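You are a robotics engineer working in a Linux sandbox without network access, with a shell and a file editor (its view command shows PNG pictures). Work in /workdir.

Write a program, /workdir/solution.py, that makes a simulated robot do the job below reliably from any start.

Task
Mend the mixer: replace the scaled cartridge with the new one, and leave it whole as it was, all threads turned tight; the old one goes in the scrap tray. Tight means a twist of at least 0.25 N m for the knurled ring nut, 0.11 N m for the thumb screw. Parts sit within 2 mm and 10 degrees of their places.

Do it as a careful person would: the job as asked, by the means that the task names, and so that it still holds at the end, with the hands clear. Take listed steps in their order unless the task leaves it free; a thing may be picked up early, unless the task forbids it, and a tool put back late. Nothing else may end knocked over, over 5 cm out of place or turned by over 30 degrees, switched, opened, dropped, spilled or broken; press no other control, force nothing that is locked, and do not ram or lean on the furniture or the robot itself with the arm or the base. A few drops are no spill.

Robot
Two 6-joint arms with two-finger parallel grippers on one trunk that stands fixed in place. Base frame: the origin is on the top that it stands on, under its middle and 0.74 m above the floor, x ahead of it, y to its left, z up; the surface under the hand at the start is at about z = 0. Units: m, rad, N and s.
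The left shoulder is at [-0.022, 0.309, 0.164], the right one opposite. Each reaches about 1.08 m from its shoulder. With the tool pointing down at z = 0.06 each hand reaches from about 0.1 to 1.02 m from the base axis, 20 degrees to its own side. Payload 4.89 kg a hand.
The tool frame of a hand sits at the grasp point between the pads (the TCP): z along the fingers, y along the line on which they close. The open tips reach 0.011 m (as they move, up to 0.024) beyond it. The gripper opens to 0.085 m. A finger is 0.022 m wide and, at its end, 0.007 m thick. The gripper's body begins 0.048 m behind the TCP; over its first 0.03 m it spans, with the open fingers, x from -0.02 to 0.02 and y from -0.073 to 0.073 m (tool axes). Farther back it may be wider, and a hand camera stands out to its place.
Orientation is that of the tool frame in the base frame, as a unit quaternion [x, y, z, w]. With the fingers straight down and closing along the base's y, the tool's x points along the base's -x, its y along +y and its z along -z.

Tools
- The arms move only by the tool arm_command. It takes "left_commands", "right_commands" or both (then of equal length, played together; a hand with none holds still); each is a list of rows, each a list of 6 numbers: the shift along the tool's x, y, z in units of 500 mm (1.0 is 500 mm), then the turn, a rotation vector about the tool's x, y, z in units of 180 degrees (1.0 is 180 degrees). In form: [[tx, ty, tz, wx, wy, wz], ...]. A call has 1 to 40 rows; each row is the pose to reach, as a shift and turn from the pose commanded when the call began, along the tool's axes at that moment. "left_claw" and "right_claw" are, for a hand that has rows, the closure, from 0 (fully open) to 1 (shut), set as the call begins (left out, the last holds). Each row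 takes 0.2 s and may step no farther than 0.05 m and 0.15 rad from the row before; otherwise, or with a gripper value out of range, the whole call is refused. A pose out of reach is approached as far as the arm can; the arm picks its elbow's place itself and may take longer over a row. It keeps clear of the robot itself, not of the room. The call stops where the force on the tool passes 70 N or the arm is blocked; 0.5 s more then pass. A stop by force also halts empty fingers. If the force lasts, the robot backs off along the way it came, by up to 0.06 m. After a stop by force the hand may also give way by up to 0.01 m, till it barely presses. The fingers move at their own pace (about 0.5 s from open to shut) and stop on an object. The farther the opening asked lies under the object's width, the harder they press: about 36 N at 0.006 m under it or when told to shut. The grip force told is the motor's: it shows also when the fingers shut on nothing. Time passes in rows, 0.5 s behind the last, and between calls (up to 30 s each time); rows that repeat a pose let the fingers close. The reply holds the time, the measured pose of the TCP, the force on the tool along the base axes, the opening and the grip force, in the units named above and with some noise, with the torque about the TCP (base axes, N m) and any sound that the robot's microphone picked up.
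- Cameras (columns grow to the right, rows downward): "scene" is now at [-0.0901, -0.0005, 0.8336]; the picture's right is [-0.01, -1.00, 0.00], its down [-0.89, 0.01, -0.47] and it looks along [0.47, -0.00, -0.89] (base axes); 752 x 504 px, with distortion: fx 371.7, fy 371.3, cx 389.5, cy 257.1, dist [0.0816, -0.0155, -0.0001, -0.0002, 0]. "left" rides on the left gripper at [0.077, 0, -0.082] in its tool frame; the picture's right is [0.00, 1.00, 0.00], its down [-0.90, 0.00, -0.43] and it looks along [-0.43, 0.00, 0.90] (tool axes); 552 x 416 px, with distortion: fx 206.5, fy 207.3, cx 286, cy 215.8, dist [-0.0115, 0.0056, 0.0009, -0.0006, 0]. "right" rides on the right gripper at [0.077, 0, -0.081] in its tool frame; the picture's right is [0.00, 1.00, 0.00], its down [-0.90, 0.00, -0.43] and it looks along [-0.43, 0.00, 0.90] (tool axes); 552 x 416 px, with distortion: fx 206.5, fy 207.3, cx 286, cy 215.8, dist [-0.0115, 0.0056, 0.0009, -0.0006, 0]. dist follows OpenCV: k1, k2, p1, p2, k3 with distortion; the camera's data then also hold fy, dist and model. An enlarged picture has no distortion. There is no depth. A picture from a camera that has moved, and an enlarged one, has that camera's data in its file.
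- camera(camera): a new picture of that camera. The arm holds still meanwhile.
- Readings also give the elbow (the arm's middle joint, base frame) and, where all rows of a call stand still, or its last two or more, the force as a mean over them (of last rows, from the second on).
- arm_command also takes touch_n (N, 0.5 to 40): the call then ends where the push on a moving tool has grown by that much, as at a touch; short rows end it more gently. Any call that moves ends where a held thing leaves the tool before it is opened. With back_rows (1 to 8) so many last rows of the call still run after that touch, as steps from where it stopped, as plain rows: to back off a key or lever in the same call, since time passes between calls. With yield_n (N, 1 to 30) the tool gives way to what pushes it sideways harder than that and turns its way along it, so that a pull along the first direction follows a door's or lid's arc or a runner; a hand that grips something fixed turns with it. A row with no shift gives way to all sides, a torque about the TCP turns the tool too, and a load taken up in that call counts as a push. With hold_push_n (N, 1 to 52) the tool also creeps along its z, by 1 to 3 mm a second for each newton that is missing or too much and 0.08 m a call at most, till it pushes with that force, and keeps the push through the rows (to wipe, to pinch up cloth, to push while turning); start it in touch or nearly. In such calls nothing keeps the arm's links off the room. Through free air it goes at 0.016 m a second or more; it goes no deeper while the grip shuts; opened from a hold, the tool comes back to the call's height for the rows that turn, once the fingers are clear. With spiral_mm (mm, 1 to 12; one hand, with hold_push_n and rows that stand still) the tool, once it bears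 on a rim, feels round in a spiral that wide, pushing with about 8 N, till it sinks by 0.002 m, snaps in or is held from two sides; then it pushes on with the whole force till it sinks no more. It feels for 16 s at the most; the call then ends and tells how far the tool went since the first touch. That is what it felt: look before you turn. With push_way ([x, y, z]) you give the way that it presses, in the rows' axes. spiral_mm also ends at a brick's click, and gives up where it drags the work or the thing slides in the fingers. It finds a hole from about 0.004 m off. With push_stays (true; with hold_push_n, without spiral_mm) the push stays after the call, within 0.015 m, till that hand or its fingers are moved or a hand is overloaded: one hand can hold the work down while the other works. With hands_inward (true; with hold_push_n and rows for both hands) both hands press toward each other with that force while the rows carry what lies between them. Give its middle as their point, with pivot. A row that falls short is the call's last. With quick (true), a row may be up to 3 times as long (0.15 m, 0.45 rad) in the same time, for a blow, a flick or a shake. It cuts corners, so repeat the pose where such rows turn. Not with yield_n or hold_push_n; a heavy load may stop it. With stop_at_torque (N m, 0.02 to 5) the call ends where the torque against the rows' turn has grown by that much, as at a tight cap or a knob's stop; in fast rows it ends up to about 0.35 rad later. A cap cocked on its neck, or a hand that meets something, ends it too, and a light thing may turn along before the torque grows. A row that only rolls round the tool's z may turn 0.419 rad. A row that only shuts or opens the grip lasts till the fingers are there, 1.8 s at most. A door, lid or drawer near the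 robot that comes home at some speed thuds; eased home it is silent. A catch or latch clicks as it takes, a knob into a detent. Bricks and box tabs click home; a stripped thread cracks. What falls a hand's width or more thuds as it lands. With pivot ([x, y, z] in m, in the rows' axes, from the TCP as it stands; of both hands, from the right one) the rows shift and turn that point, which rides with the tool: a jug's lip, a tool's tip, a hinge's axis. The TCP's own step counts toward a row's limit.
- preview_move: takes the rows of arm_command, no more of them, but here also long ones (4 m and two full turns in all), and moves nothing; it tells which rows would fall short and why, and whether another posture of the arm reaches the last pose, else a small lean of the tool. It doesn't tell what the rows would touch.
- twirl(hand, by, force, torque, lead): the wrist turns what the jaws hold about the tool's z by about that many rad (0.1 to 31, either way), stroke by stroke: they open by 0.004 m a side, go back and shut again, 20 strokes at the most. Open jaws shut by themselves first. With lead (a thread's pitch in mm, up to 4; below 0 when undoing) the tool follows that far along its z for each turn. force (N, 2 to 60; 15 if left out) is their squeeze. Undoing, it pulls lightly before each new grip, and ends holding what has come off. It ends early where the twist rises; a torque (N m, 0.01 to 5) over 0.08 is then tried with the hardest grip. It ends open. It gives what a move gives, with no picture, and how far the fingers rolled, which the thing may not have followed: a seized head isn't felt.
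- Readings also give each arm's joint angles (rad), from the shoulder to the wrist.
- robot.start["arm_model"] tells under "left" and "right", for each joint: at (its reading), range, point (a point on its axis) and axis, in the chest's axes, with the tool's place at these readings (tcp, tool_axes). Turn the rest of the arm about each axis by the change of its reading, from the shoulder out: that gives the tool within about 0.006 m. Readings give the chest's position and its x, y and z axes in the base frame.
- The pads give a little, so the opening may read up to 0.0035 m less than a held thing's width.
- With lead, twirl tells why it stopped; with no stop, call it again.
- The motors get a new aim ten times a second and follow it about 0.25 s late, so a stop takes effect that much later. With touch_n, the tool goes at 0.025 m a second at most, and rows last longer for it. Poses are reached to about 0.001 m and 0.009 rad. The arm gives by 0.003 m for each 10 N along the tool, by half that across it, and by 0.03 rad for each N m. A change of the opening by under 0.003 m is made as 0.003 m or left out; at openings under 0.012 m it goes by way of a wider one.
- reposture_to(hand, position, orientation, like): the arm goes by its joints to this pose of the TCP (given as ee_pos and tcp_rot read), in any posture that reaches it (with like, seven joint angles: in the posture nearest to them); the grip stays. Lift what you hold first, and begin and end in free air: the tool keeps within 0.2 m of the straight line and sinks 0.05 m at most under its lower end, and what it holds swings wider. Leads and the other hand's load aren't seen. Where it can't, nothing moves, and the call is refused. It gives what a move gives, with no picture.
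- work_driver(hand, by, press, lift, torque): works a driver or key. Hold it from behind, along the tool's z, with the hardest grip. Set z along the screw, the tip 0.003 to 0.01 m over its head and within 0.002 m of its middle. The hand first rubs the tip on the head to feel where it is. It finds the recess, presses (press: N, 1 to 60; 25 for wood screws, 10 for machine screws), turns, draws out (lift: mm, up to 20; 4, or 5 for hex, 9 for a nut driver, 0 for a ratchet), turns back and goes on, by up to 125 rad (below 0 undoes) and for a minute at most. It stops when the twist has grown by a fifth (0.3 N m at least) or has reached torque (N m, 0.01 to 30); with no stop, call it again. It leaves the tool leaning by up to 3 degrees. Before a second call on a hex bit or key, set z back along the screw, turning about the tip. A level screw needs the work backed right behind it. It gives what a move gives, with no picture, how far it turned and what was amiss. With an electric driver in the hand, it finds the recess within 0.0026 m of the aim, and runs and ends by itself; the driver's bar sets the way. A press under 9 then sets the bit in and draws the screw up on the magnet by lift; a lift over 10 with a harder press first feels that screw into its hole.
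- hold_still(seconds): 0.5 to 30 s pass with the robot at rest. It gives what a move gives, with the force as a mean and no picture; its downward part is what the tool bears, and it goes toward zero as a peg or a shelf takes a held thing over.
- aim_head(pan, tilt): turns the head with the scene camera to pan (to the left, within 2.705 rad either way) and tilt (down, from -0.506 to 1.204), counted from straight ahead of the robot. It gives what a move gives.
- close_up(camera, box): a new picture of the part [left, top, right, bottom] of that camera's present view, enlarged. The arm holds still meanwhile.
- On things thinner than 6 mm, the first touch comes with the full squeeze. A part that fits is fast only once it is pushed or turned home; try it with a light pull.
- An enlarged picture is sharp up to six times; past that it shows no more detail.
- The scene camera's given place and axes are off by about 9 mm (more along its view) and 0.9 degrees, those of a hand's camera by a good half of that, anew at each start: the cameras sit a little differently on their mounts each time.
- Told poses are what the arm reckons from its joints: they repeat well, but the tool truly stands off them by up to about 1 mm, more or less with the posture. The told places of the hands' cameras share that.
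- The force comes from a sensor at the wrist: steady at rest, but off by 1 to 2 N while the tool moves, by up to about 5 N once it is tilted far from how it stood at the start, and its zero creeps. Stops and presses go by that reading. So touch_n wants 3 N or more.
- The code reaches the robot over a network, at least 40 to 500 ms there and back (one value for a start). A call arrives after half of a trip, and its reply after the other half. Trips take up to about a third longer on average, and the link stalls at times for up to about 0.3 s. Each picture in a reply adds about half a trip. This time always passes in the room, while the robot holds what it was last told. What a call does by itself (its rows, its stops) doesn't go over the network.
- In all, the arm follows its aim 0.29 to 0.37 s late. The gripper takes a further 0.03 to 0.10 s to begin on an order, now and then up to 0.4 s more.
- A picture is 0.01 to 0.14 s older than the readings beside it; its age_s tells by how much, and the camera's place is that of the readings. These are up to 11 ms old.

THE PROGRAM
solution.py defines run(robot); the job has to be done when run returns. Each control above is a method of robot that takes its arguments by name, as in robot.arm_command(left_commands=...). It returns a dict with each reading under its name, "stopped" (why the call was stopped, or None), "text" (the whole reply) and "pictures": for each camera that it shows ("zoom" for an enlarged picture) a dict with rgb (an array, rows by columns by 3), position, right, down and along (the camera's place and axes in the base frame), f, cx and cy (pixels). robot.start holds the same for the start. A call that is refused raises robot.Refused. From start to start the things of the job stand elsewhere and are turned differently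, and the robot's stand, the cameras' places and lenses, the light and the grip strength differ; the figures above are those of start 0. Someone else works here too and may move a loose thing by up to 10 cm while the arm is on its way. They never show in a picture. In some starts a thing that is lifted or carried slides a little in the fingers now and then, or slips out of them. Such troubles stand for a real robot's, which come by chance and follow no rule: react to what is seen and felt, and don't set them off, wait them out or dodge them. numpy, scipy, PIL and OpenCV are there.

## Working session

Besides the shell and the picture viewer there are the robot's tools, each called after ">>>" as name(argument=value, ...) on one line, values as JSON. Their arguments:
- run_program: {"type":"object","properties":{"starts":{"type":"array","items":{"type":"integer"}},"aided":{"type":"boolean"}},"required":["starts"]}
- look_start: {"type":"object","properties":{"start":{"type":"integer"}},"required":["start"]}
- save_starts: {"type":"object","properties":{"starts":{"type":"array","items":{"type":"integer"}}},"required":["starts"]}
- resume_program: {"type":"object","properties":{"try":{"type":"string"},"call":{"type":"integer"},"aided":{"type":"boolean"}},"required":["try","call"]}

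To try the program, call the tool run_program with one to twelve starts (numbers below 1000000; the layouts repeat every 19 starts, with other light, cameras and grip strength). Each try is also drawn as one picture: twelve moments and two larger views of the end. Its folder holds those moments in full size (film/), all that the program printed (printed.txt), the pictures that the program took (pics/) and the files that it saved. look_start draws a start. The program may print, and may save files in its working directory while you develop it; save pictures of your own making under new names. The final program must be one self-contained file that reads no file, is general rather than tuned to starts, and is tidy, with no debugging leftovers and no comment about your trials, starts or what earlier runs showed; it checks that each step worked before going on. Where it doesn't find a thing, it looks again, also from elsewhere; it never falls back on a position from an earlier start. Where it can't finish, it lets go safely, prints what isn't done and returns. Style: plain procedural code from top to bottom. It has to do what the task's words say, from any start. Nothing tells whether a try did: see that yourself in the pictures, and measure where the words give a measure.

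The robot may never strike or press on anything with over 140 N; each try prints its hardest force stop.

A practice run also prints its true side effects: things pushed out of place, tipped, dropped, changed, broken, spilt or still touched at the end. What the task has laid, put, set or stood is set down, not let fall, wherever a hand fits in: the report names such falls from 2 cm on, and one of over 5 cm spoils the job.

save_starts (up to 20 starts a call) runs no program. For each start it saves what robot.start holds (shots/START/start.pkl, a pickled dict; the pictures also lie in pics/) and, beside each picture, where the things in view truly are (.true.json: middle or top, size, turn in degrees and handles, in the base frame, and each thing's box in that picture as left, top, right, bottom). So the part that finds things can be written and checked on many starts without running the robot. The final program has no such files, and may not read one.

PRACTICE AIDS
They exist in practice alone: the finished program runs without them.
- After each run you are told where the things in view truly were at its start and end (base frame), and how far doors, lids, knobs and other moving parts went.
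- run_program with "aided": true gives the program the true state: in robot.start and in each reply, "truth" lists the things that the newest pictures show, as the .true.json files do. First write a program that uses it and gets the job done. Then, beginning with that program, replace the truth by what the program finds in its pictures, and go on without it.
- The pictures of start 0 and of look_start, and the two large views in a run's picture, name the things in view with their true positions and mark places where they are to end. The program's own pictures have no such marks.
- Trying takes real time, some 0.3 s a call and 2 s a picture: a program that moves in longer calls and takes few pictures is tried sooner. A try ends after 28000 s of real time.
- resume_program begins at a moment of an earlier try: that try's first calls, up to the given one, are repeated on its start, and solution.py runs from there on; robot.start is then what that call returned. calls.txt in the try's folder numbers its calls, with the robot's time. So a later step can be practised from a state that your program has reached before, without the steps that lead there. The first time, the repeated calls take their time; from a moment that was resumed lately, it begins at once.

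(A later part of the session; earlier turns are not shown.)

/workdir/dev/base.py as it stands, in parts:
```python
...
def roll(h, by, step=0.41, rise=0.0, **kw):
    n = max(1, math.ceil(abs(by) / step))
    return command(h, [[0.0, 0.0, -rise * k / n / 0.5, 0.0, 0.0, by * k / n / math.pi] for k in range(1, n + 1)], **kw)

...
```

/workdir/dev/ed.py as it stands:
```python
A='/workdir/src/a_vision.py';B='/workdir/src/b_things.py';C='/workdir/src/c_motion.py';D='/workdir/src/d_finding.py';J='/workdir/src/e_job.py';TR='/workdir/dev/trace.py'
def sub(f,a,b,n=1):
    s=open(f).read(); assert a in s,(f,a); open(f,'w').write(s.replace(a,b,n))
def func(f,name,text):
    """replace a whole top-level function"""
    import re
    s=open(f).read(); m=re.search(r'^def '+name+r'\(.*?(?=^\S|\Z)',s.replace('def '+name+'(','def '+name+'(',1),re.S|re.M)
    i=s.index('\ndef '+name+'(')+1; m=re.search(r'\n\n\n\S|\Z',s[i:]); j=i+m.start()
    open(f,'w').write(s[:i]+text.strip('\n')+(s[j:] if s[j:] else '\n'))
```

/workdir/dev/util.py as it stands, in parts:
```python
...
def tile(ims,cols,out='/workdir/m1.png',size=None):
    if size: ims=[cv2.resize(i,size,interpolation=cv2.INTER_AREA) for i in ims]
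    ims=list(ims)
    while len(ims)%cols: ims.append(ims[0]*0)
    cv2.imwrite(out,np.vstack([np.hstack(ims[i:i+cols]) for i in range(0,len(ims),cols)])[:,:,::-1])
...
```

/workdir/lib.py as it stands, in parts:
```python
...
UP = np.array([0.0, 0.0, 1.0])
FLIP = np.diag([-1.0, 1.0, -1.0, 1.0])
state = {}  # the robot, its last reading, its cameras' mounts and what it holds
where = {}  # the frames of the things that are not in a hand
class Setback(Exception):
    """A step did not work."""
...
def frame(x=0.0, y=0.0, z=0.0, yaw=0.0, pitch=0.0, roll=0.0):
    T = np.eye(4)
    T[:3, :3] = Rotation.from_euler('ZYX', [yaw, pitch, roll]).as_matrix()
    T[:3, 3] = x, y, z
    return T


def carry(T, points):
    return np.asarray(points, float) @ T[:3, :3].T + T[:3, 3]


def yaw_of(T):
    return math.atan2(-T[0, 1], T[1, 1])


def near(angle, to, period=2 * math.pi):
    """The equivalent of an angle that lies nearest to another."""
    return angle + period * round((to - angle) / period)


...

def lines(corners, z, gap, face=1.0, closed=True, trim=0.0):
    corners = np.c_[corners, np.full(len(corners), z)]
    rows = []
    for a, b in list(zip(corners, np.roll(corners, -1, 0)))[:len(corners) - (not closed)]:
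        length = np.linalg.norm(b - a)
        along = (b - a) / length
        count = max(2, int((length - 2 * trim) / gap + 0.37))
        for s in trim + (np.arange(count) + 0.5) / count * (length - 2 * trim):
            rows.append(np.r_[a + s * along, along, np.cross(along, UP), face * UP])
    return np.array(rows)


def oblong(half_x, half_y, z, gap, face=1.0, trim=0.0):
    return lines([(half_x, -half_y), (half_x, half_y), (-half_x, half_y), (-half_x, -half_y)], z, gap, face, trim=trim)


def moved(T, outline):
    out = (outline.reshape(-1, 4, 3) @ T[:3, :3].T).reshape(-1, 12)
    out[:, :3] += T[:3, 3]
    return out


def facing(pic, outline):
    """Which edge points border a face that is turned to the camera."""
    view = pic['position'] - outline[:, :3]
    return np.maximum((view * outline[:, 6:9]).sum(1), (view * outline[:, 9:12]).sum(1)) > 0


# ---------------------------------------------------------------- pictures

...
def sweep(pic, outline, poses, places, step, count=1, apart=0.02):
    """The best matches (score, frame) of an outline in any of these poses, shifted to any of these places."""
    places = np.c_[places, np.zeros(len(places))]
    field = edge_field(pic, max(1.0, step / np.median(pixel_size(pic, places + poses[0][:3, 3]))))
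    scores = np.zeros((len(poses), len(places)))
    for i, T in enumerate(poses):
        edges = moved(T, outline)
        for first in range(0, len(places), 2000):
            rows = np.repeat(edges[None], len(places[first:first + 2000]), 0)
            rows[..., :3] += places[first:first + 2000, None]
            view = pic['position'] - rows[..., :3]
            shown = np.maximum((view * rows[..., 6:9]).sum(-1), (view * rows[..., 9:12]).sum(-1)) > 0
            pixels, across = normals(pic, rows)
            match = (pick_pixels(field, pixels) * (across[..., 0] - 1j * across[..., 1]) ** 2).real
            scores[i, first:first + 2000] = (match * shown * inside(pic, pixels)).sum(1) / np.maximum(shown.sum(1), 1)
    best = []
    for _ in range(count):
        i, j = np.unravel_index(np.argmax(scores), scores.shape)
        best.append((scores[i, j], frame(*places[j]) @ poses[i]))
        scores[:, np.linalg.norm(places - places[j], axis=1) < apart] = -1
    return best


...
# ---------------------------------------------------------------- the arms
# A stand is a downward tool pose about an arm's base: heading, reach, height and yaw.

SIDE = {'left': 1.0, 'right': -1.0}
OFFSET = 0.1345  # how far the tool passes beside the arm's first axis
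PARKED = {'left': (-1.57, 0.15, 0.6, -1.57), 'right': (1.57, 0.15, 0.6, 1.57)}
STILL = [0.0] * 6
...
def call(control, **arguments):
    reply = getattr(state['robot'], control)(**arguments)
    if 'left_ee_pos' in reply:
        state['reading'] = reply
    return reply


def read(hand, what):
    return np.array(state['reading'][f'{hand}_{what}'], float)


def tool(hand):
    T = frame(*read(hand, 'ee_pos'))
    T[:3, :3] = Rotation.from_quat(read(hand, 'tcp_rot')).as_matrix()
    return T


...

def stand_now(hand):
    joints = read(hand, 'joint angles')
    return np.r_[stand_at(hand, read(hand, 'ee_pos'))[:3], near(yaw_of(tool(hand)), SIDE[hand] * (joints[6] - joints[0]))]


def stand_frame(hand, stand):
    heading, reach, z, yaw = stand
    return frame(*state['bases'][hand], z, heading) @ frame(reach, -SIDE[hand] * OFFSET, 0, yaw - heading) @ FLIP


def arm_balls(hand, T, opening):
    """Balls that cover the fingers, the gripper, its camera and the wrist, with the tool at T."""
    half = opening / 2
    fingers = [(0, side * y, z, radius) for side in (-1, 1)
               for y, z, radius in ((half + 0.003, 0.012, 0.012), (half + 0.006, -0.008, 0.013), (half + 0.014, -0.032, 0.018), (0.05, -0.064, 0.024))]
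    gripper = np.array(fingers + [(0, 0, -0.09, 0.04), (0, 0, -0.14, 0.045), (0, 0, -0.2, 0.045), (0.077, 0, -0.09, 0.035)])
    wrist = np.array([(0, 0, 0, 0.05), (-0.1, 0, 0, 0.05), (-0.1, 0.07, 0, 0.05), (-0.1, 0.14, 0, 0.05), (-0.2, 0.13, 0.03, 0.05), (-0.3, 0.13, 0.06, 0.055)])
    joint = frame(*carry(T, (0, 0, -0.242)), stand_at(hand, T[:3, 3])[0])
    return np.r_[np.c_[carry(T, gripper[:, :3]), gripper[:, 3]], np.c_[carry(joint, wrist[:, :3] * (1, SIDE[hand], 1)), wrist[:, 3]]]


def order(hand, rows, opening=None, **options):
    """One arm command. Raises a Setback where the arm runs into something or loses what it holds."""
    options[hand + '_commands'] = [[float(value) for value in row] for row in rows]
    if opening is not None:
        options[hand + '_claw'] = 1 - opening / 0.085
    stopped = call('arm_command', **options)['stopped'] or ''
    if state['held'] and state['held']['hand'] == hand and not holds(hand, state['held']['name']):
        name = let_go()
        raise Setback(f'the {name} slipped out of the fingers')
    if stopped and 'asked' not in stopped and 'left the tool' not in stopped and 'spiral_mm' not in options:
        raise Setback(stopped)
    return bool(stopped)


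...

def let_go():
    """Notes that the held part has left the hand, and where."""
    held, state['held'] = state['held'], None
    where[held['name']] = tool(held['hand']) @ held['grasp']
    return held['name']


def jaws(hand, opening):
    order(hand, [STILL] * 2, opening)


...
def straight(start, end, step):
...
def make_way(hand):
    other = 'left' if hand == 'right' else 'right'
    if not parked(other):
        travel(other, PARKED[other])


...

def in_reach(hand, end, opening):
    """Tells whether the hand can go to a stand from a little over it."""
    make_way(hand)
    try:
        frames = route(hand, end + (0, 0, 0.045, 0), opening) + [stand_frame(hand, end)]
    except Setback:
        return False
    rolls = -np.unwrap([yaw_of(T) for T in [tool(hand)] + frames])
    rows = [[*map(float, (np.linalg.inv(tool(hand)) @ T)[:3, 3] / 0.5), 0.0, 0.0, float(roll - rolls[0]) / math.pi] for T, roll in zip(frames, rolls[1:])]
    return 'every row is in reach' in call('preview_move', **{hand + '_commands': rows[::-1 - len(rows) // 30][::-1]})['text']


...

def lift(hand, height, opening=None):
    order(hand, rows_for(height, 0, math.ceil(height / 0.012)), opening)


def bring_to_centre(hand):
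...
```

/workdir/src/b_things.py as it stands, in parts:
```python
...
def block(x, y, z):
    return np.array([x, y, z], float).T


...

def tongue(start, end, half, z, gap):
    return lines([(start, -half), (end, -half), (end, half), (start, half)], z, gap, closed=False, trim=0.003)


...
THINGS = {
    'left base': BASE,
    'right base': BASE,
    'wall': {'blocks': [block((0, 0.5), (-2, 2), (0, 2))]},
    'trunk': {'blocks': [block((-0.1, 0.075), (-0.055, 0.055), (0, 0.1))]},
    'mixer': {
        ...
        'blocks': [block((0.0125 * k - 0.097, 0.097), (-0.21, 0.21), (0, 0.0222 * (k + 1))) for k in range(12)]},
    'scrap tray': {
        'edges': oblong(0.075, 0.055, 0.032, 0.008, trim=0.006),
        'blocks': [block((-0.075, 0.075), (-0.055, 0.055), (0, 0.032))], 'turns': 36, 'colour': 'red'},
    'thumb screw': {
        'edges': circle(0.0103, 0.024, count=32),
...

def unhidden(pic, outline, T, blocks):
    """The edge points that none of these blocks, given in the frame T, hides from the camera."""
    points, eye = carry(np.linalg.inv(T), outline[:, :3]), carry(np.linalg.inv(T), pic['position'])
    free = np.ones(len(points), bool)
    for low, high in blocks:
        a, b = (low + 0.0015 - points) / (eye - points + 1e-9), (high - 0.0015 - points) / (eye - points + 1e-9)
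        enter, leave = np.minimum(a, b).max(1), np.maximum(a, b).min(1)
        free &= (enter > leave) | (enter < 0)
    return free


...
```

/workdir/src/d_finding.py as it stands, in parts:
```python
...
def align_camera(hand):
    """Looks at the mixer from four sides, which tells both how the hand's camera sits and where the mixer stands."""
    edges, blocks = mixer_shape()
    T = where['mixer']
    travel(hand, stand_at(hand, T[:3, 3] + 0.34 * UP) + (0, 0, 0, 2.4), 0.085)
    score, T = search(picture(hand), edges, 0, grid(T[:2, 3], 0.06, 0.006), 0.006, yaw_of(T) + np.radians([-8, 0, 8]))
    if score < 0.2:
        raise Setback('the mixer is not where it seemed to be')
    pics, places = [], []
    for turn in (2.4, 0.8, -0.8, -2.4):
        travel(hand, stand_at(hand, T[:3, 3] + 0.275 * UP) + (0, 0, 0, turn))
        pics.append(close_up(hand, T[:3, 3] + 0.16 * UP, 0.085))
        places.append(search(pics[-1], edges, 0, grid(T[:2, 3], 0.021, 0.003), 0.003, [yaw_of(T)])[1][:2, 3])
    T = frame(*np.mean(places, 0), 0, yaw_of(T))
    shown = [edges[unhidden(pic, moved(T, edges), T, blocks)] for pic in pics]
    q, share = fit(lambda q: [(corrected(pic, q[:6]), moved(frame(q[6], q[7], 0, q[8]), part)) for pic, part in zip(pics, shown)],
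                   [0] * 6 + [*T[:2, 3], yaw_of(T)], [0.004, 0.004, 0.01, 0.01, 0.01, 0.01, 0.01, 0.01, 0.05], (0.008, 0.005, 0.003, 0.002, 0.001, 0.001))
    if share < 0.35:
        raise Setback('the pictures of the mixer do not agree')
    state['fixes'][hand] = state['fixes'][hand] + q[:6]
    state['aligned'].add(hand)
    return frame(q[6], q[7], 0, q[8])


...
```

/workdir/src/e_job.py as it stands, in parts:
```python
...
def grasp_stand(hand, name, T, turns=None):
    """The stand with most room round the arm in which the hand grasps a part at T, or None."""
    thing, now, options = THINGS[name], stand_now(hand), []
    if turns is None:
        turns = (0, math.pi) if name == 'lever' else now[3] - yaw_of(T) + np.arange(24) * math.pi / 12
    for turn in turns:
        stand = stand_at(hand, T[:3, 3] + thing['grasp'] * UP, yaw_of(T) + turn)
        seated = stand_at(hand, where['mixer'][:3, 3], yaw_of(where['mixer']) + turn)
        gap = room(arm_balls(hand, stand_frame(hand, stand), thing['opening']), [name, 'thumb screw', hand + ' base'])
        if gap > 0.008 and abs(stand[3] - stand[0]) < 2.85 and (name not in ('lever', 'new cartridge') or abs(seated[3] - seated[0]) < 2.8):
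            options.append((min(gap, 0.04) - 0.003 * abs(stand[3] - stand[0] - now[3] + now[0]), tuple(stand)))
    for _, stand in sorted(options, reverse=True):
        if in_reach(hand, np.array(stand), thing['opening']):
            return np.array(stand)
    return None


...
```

View /workdir/m1.png

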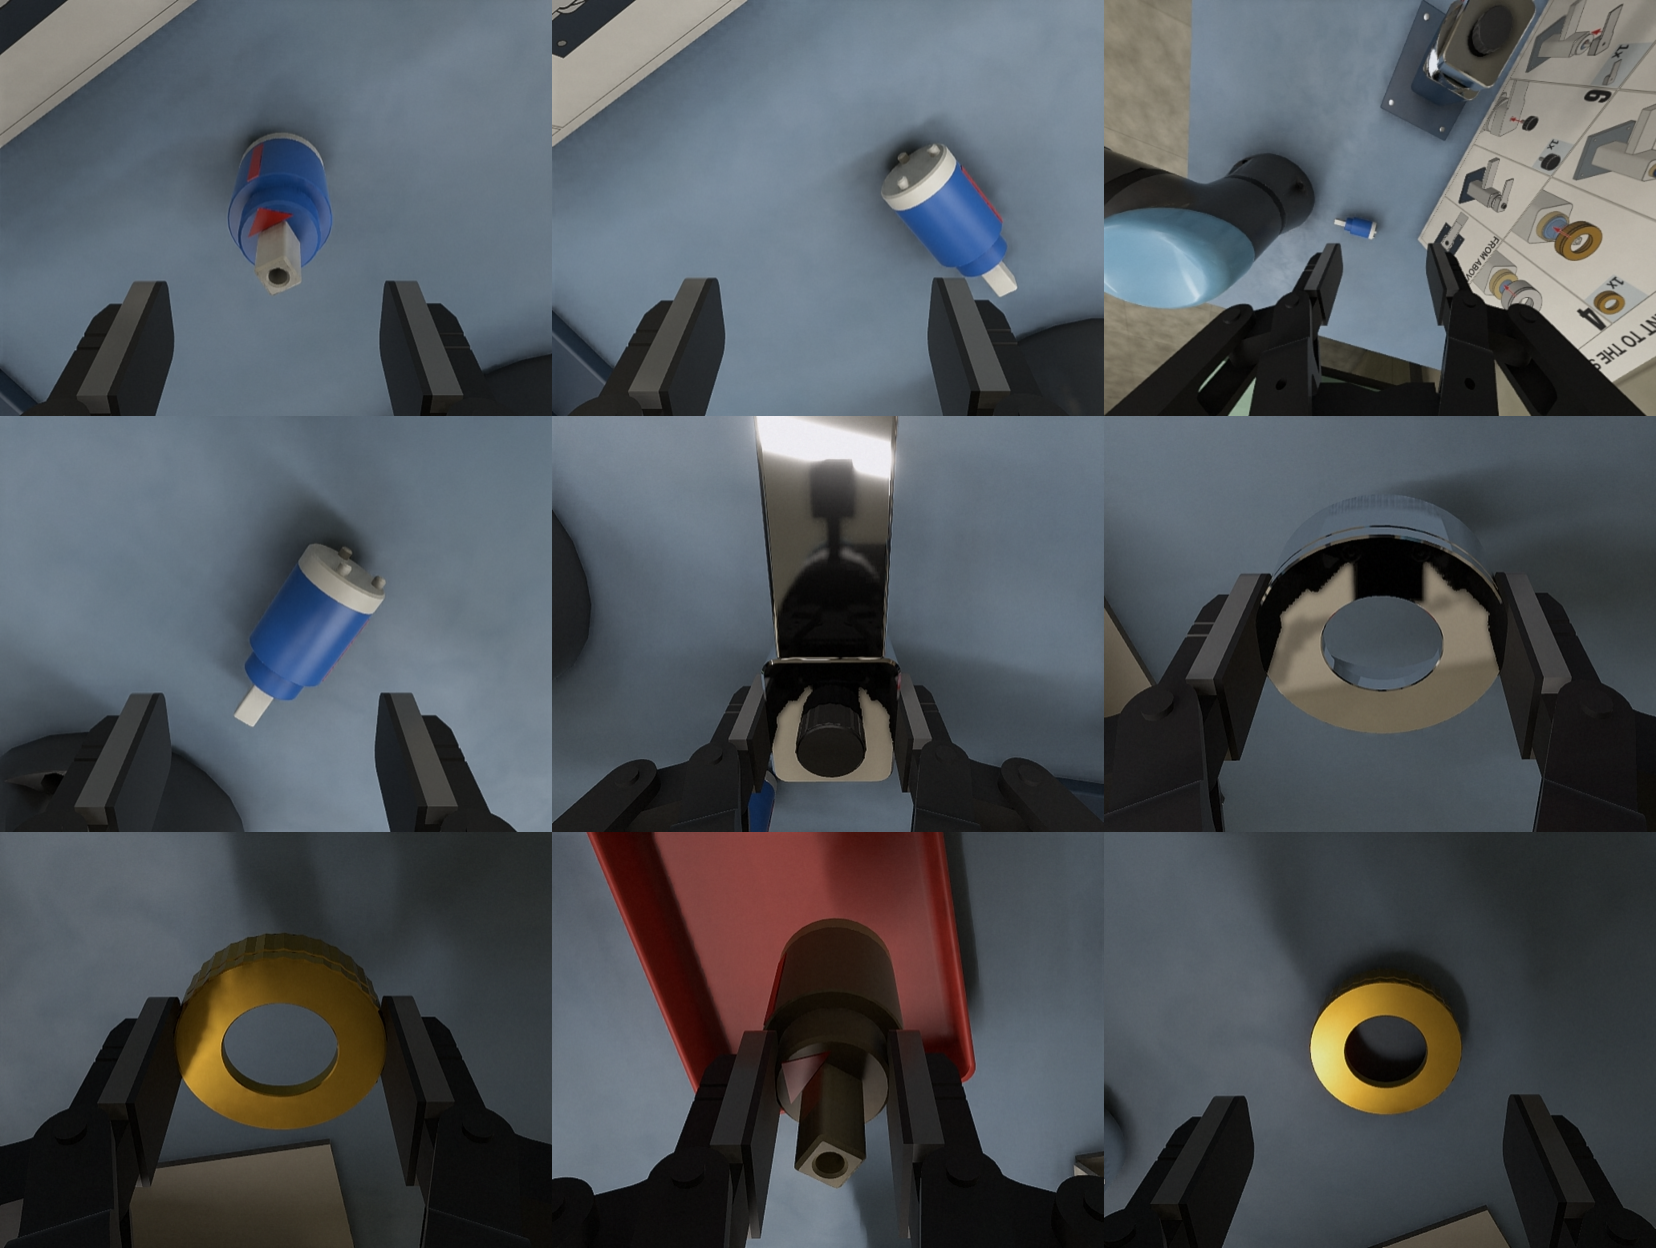

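```bash
cd /workdir && cp -r src /tmp/src_028 && cp -r src dev/src_028 && cat > /tmp/p.py <<'E'
import sys; sys.path.insert(0,'/workdir/dev')
from ed import *
# ---- vision
func(A,'circle','''
def circle(radius, z, face=1.0, count=48, side=1.0):
    a = (np.arange(count) + 0.5) * 2 * math.pi / count
    out = np.c_[np.cos(a), np.sin(a), 0 * a]
    return np.c_[radius * out + z * UP, np.cross(UP, out), side * out, np.tile(face * UP, (count, 1))]


def barrel(radius, low, high, count):
    """The lines along a cylinder's side, of which only those at its silhouette show."""
    turns, half = np.arange(20) * math.pi / 10, math.pi / 20
    return np.array([(radius * math.cos(a), radius * math.sin(a), z, 0, 0, 1, math.cos(a - half), math.sin(a - half), 0, math.cos(a + half), math.sin(a + half), 0)
                     for a in turns for z in low + (np.arange(count) + 0.5) / count * (high - low)])
''')
func(A,'facing','''
def facing(pic, outline):
    """Which edge points show: those that border a face turned to the camera, and on a smooth side those where it turns away."""
    view, one, other = pic['position'] - outline[..., :3], outline[..., 6:9], outline[..., 9:12]
    first, second = (view * one).sum(-1) > 0, (view * other).sum(-1) > 0
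    return np.where((one * other).sum(-1) > 0.5, first != second, first | second)
''')
sub(A,"""            view = pic['position'] - rows[..., :3]
            shown = np.maximum((view * rows[..., 6:9]).sum(-1), (view * rows[..., 9:12]).sum(-1)) > 0
""","""            shown = facing(pic, rows)
""")
sub(A,"""def near(angle""",'''def lean_of(T):
    """How far a tool leans from straight down, counted with its camera's side going up."""
    return math.atan2(T[2, 0], -T[2, 2])


def near(angle''')

# ---- things
sub(B,"""    'scrap tray': {
        'edges': oblong(0.075, 0.055, 0.032, 0.008, trim=0.006),
        'blocks': [block((-0.075, 0.075), (-0.055, 0.055), (0, 0.032))], 'turns': 36, 'colour': 'red'},""",
"""    'scrap tray': {
        'edges': oblong(0.075, 0.055, 0.032, 0.008, trim=0.006), 'turns': 36, 'colour': 'red',
        'blocks': [block((x, x + 0.004), (-0.055, 0.055), (0, 0.032)) for x in (-0.075, 0.071)]
        + [block((-0.075, 0.075), (y, y + 0.004), (0, 0.032)) for y in (-0.055, 0.051)]},""")
sub(B,"""def unhidden(""",'''# A part that has fallen may lie in other ways. Each such lie is a thing of its own, with its frame under the point
# where it is pinched and y along the jaws. rest: the part's frame in that one; next: the lie that it is tipped into.

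SOLIDS = {
    'cartridge': np.vstack([circle(0.0172, 0.0065, -1, 24), circle(0.0172, 0.014, 0, 24), circle(0.0171, 0.05, count=24), circle(0.0127, 0.0617, count=16),
                            barrel(0.0172, 0.007, 0.049, 14), barrel(0.0127, 0.053, 0.061, 2), barrel(0.006, 0.066, 0.083, 6)]),
    'ring nut': np.vstack([circle(0.0244, 0.013, count=40), circle(0.0136, 0.013, 1, 24, 0), circle(0.0245, 0, -1, 40), circle(0.021, 0, -1, 32, 0),
                           circle(0.0136, 0.0105, -1, 24, 0), barrel(0.0248, 0, 0.013, 4)]),
    'shroud': np.vstack([circle(0.0281, 0.021, count=40), circle(0.0139, 0.021, 1, 24, 0), circle(0.0285, 0, -1, 40),
                         circle(0.0139, 0.018, -1, 24, 0), barrel(0.0285, 0, 0.02, 6)]),
    'thumb screw': np.vstack([circle(0.0103, 0.024, count=24), circle(0.0103, 0.013, -1, 24), circle(0.0025, 0, -1, 8),
                              barrel(0.0104, 0.0135, 0.0235, 6), barrel(0.0025, 0, 0.008, 6)]),
    'lever': np.vstack([oblong(0.0252, 0.021, 0.025, 0.004, trim=0.006), oblong(0.0252, 0.021, 0, 0.004, -1, trim=0.006),
                        tongue(0.026, 0.1055, 0.017, 0.0205, 0.005), tongue(0.026, 0.1055, 0.017, 0.0125, 0.005, -1)])}
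LIES = [  # part, lie, pitch, roll, pinched point, its height, width there, next lie
    ('old cartridge', 'lying', -90, 0, (0, 0, 0.035), 0.0172, 0.0345, None),
    ('new cartridge', 'lying', -90, 0, (0, 0, 0.035), 0.0172, 0.0345, ''),
    ('ring nut', 'on edge', -90, 0, (0, 0, 0.011), 0.025, 0.0505, ''),
    ('ring nut', 'upside down', 180, 0, (0, 0, 0.001), 0.012, 0.0505, 'on edge'),
    ('shroud', 'on edge', -90, 0, (0, 0, 0.013), 0.0287, 0.058, ''),
    ('shroud', 'upside down', 180, 0, (0, 0, 0.008), 0.013, 0.058, 'on edge'),
    ('thumb screw', 'lying', -59, 0, (0, 0, 0.022), 0.0135, 0.0208, ''),
    ('thumb screw', 'on edge', -90, 0, (0, 0, 0.022), 0.0104, 0.0208, ''),
    ('thumb screw', 'upside down', 180, 0, (0, 0, 0.013), 0.011, 0.0208, 'on edge'),
    ('lever', 'on end', -90, 0, (0.07, 0, 0.0165), 0.0955, 0.0345, ''),
    ('lever', 'upside down', 180, 0, (0.048, 0, 0.0125), 0.0125, 0.0345, 'on end'),
    ('lever', 'on its left', 180, 90, (0.055, 0, 0.0165), 0.022, 0.008, 'on end'),
    ('lever', 'on its right', 180, -90, (0.055, 0, 0.0165), 0.022, 0.008, 'on end')]
PADS = 0.013  # from the TCP to the point of the pads about which the tool leans


def corners(box):
    return np.stack(np.meshgrid(*box.T), -1).reshape(-1, 3)


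def add_lie(part, words, pitch, roll, pinch, height, width, following):
    rest = frame(z=height, pitch=math.radians(pitch), roll=math.radians(roll)) @ frame(*np.negative(pinch))
    edges = moved(rest, SOLIDS['cartridge' if 'cartridge' in part else part])
    boxes = [carry(rest, corners(box)) for box in THINGS[part]['blocks']]
    thing = THINGS[f'{part} {words}'] = {
        'part': part, 'rest': rest, 'edges': edges[np.maximum(edges[:, 8], edges[:, 11]) > -0.75], 'blocks': [np.array([box.min(0), box.max(0)]) for box in boxes],
        'turns': 1 if words == 'upside down' and part != 'lever' else 36, 'grasp': height + PADS, 'width': width, 'opening': width + 0.02}
    if 'colour' in THINGS[part]:
        thing['colour'] = THINGS[part]['colour']
    if following is not None:
        thing['next'] = f'{part} {following}'.strip()


for entry in LIES:
    add_lie(*entry)


def lies(part):
    """The ways in which a part can rest on the table."""
    return [name for name, thing in THINGS.items() if thing.get('part', name) == part and name != 'thumb screw']


def lie_of(part):
    return next((name for name in where if THINGS[name].get('part', name) == part), None)


def middle_of(name):
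    return carry(where[name], THINGS[name]['edges'][:, :3].mean(0))


def unhidden(''')
sub(B,"""def tongue(start, end, half, z, gap):
    return lines([(start, -half), (end, -half), (end, half), (start, half)], z, gap, closed=False, trim=0.003)""",
"""def tongue(start, end, half, z, gap, face=1.0):
    return lines([(start, -half), (end, -half), (end, half), (start, half)], z, gap, face, closed=False, trim=0.003)""")
sub(A,"""def lines(corners, z, gap, face=1.0, closed=True, trim=0.0):
    corners = np.c_[corners, np.full(len(corners), z)]
    rows = []
    for a, b in list(zip(corners, np.roll(corners, -1, 0)))[:len(corners) - (not closed)]:""","""def lines(points, z, gap, face=1.0, closed=True, trim=0.0):
    points = np.c_[points, np.full(len(points), z)]
    rows = []
    for a, b in list(zip(points, np.roll(points, -1, 0)))[:len(points) - (not closed)]:""")
func(B,'room','''
def room(balls, without=(), floor=0.0):
    """The least gap between any of these balls (x, y, z, radius) and the things that stand higher than floor."""
    gaps = [1.0]
    for name in where.keys() - set(without):
        centres = carry(np.linalg.inv(where[name]), balls[:, :3])
        for low, high in THINGS[name]['blocks']:
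            if where[name][2, 3] + high[2] > floor:
                gaps.append((np.linalg.norm(np.maximum(np.maximum(low - centres, centres - high), 0), axis=1) - balls[:, 3]).min())
    return min(gaps)


def ground(place):
    """The height that a part rests at: on the table, in the tray, or partly or wholly on the mixer's plate."""
    beside_plate = np.linalg.norm(np.maximum(abs(carry(np.linalg.inv(where['mixer']), (*place[:2], 0))[:2]) - (0.07, 0.06), 0))
    return 0.004 if in_tray(place) else 0.01 * max(1 - beside_plate / 0.03, 0)


def in_tray(place):
    return 'scrap tray' in where and all(abs(carry(np.linalg.inv(where['scrap tray']), (*place[:2], 0))[:2]) < (0.066, 0.046))
''')
func(B,'sole','''
def hull(name, T):
    """Points, as balls of no size, that cover a part in the frame T."""
    points = np.vstack([corners(np.linspace(low, high, 4)) for low, high in THINGS[name]['blocks']])
    return np.c_[carry(T, points), np.zeros(len(points))]
''')
sub(B,"def corners(box):\n","def corners(box):\n    \"\"\"Every combination of the x, y and z that a block lists.\"\"\"\n")

# ---- motion
sub(C,"# A stand is a downward tool pose about an arm's base: heading, reach, height and yaw.","# A stand is a tool pose about an arm's base, with the jaws level: heading, reach, height, yaw and lean.")
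sub(C,"PARKED = {'left': (-1.57, 0.15, 0.6, -1.57), 'right': (1.57, 0.15, 0.6, 1.57)}","PARKED = {'left': (-1.57, 0.15, 0.6, -1.57, 0), 'right': (1.57, 0.15, 0.6, 1.57, 0)}\nPOST = (-0.08, 0.0)  # the post that carries the head\nHIGHER, TURNED = np.eye(5)[2:4]")
func(C,'stand_at','''
def stand_at(hand, place, yaw=None, lean=0.0):
    away = np.asarray(place[:2]) - state['bases'][hand]
    radius = max(np.linalg.norm(away), OFFSET)
    heading = math.atan2(away[1], away[0]) + SIDE[hand] * math.asin(OFFSET / radius)
    return np.array([heading, math.sqrt(radius ** 2 - OFFSET ** 2), place[2], heading if yaw is None else near(yaw, heading), lean])


def stand_of(hand, T):
    return stand_at(hand, T[:3, 3], yaw_of(T), lean_of(T))
''')
func(C,'stand_now','''
def stand_now(hand):
    stand, joints = stand_of(hand, tool(hand)), read(hand, 'joint angles')
    stand[3] = near(stand[3], SIDE[hand] * (joints[6] - joints[0]))
    return stand
''')
func(C,'stand_frame','''
def stand_frame(hand, stand):
    heading, reach, z, yaw, lean = stand
    return frame(*state['bases'][hand], z, heading) @ frame(reach, -SIDE[hand] * OFFSET, 0, yaw - heading, lean) @ FLIP
''')
func(C,'arm_balls','''
def arm_balls(hand, T, opening):
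    """Balls that cover the fingers (the first eight), the gripper, its camera, the wrist and the forearm's end, with the tool at T."""
    half = opening / 2
    fingers = [(0, side * y, z, radius) for side in (-1, 1)
               for y, z, radius in ((half + 0.003, 0.012, 0.012), (half + 0.006, -0.008, 0.013), (half + 0.014, -0.032, 0.018), (0.05, -0.064, 0.024))]
    gripper = np.array(fingers + [(0, 0, -0.09, 0.04), (0, 0, -0.14, 0.045), (0, 0, -0.2, 0.045), (0.077, 0, -0.09, 0.035), (0, 0, -0.242, 0.05)])
    wrist = np.array([(0, 0, 0, 0.05), (0, 0.07, 0, 0.05), (0, 0.14, 0, 0.05), (-0.1, 0.13, 0.03, 0.05), (-0.2, 0.13, 0.06, 0.055)])
    centre = carry(T, gripper[-1, :3])
    plane = frame(yaw=stand_at(hand, centre)[0])
    back = np.cross(plane[:3, 1], T[:3, 2])
    joint = frame(*(centre + 0.1 * back / np.linalg.norm(back))) @ plane
    return np.r_[np.c_[carry(T, gripper[:, :3]), gripper[:, 3]], np.c_[carry(joint, wrist[:, :3] * (1, SIDE[hand], 1)), wrist[:, 3]]]


def arm_room(hand, T, opening, without=(), floor=0.0):
    """The least gap round the arm with the tool at T. The fingers alone may come near the table."""
    balls = arm_balls(hand, T, opening)
    return min(room(balls, [hand + ' base', *without], floor), (balls[8:, 2] - balls[8:, 3]).min())
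''')
sub(C,"""        name = let_go()
        raise Setback(f'the {name} slipped out of the fingers')""","""        name, state['held'] = state['held']['name'], None
        state['lost'][THINGS[name].get('part', name)] = read(hand, 'ee_pos')
        raise Setback(f'the {name} slipped out of the fingers')""")
s=open(C).read(); i=s.index('def let_go'); j=s.index('def jaws('); open(C,'w').write(s[:i]+s[j:])
func(C,'play','''
def rows_to(hand, frames):
    """The rows that lead through these frames, with turns that run on past half a circle."""
    rows, last = [], np.array([0, 0, 0, 1.0])
    for T in np.linalg.inv(tool(hand)) @ np.array(frames):
        turn = Rotation.from_matrix(T[:3, :3]).as_quat()
        last = turn if turn @ last > 0 else -turn
        sine = np.linalg.norm(last[:3]) + 1e-12
        rows.append(np.r_[T[:3, 3] / 0.5, last[:3] / sine * 2 * math.atan2(sine, last[3]) / math.pi])
    return np.array(rows)


def play(hand, frames, opening=None, **options):
    """Leads the tool through these frames. Tells whether a touch ended it."""
    while frames:
        rows = rows_to(hand, frames[:40])
        count = 1 + np.argmax(np.r_[np.linalg.norm(rows[:-1, 3:], axis=1) > 0.94, True])
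        if order(hand, rows[:count], opening, **options):
            return True
        frames = frames[count:]
    return False
''')
func(C,'route','''
def stands_between(hand, start, end, direct):
    """Stands, a row apart, that lead round the arm's base and round the head's post, with the tool upright on the way."""
    shares, upright = np.linspace(0, 1, 25)[:, None], np.array([1, 1, 1, 1, direct])
    for bulge in np.arange(0, 1, 0.1):
        swing = SIDE[hand] * bulge * np.sin(math.pi * shares) * (1, 0, 0, 1, 0)
        stands = np.vstack([start, (start + shares * (end - start) + swing) * upright, end])
        places = np.array([stand_frame(hand, stand)[:2, 3] for stand in stands])
        gaps = np.linalg.norm(places - POST, axis=1)
        if gaps.min() > min(0.2, gaps[0], gaps[-1]) - 0.01:
            break
    steps = np.maximum(np.linalg.norm(np.diff(places, axis=0), axis=1) / 0.034, abs(np.diff(stands[:, 3:], axis=0)).sum(1) / 0.135)
    rows = np.cumsum(np.r_[0, steps + 1e-6])
    return np.stack([np.interp(np.linspace(0, rows[-1], 1 + math.ceil(rows[-1])), rows, values) for values in stands.T], 1)


def route(hand, end, opening):
    """The frames that lead to a stand, up over whatever is on the way and down again."""
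    start, held = stand_now(hand), state['held']
    load = held if held and held['hand'] == hand else None
    ends = np.array([read(hand, 'ee_pos')[:2], stand_frame(hand, end)[:2, 3]])
    direct = max(abs(start[4]), abs(end[4])) < 0.15 or abs(end - start)[[0, 1, 3, 4]].max() < 0.25
    short = direct and math.dist(*ends) < 0.03
    stands, needed = stands_between(hand, start, end, direct), []
    for stand in stands:
        T = stand_frame(hand, stand * (1 - HIGHER))
        balls = np.vstack([arm_balls(hand, T, max(read(hand, 'width'), opening or 0))] + ([hull(load['name'], T @ load['grasp'])] if load else []))
        z = min(start[2], end[2]) if short else 0.11 - (balls[:, 2] - balls[:, 3]).min()
        margin = 0.004 if short else min(0.02 + 0.3 * np.linalg.norm(ends - T[:2, 3], axis=1).min(), 0.045)
        while z < 0.61 and room(balls + (0, 0, z, 0), [hand + ' base']) < margin:
            z += 0.006
        shoulder = carry(frame(*state['bases'][hand], 0, stand[0]), [(0, -SIDE[hand] * OFFSET, 0.164)])
        if z > 0.61 or room(np.c_[shoulder, [0.085]], [hand + ' base']) < 0:
            raise Setback(f'something stands in the way of the {hand} arm')
        needed.append(z)
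    needed = np.r_[start[2], np.maximum(needed[:-1], needed[1:]), end[2]]
    needed = np.maximum(needed[:-1], needed[1:])
    heights = np.minimum(np.maximum.accumulate(needed), np.maximum.accumulate(needed[::-1])[::-1])
    stands[:, 2] = (heights - 0.024 * np.abs(np.arange(len(stands))[:, None] - np.arange(len(stands)))).max(1)
    frames = [stand_frame(hand, stand) for stand in stands]
    return straight(tool(hand), frames[0], 0.04) + frames[1:] + straight(frames[-1], stand_frame(hand, end), 0.04)
''')
func(C,'in_reach','''
def in_reach(hand, end, opening):
    """Tells whether the hand can go to a stand from a little over it."""
    make_way(hand)
    try:
        rows = rows_to(hand, route(hand, end + 0.045 * HIGHER, opening) + [stand_frame(hand, end)])
    except Setback:
        return False
    return 'every row is in reach' in call('preview_move', **{hand + '_commands': rows[::-1 - len(rows) // 40][::-1].tolist()})['text']
''')
func(C,'lift','''
def lift(hand, height, opening=None):
    order(hand, rows_to(hand, straight(tool(hand), frame(z=height) @ tool(hand), 0.0125)), opening)
''')
E
python3 /tmp/p.py; grep -n "0, 0, 0\.[0-9]*, 0)\|(0, 0, 0, " src/d_finding.py src/e_job.py | wc -l
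```

```text
9
```

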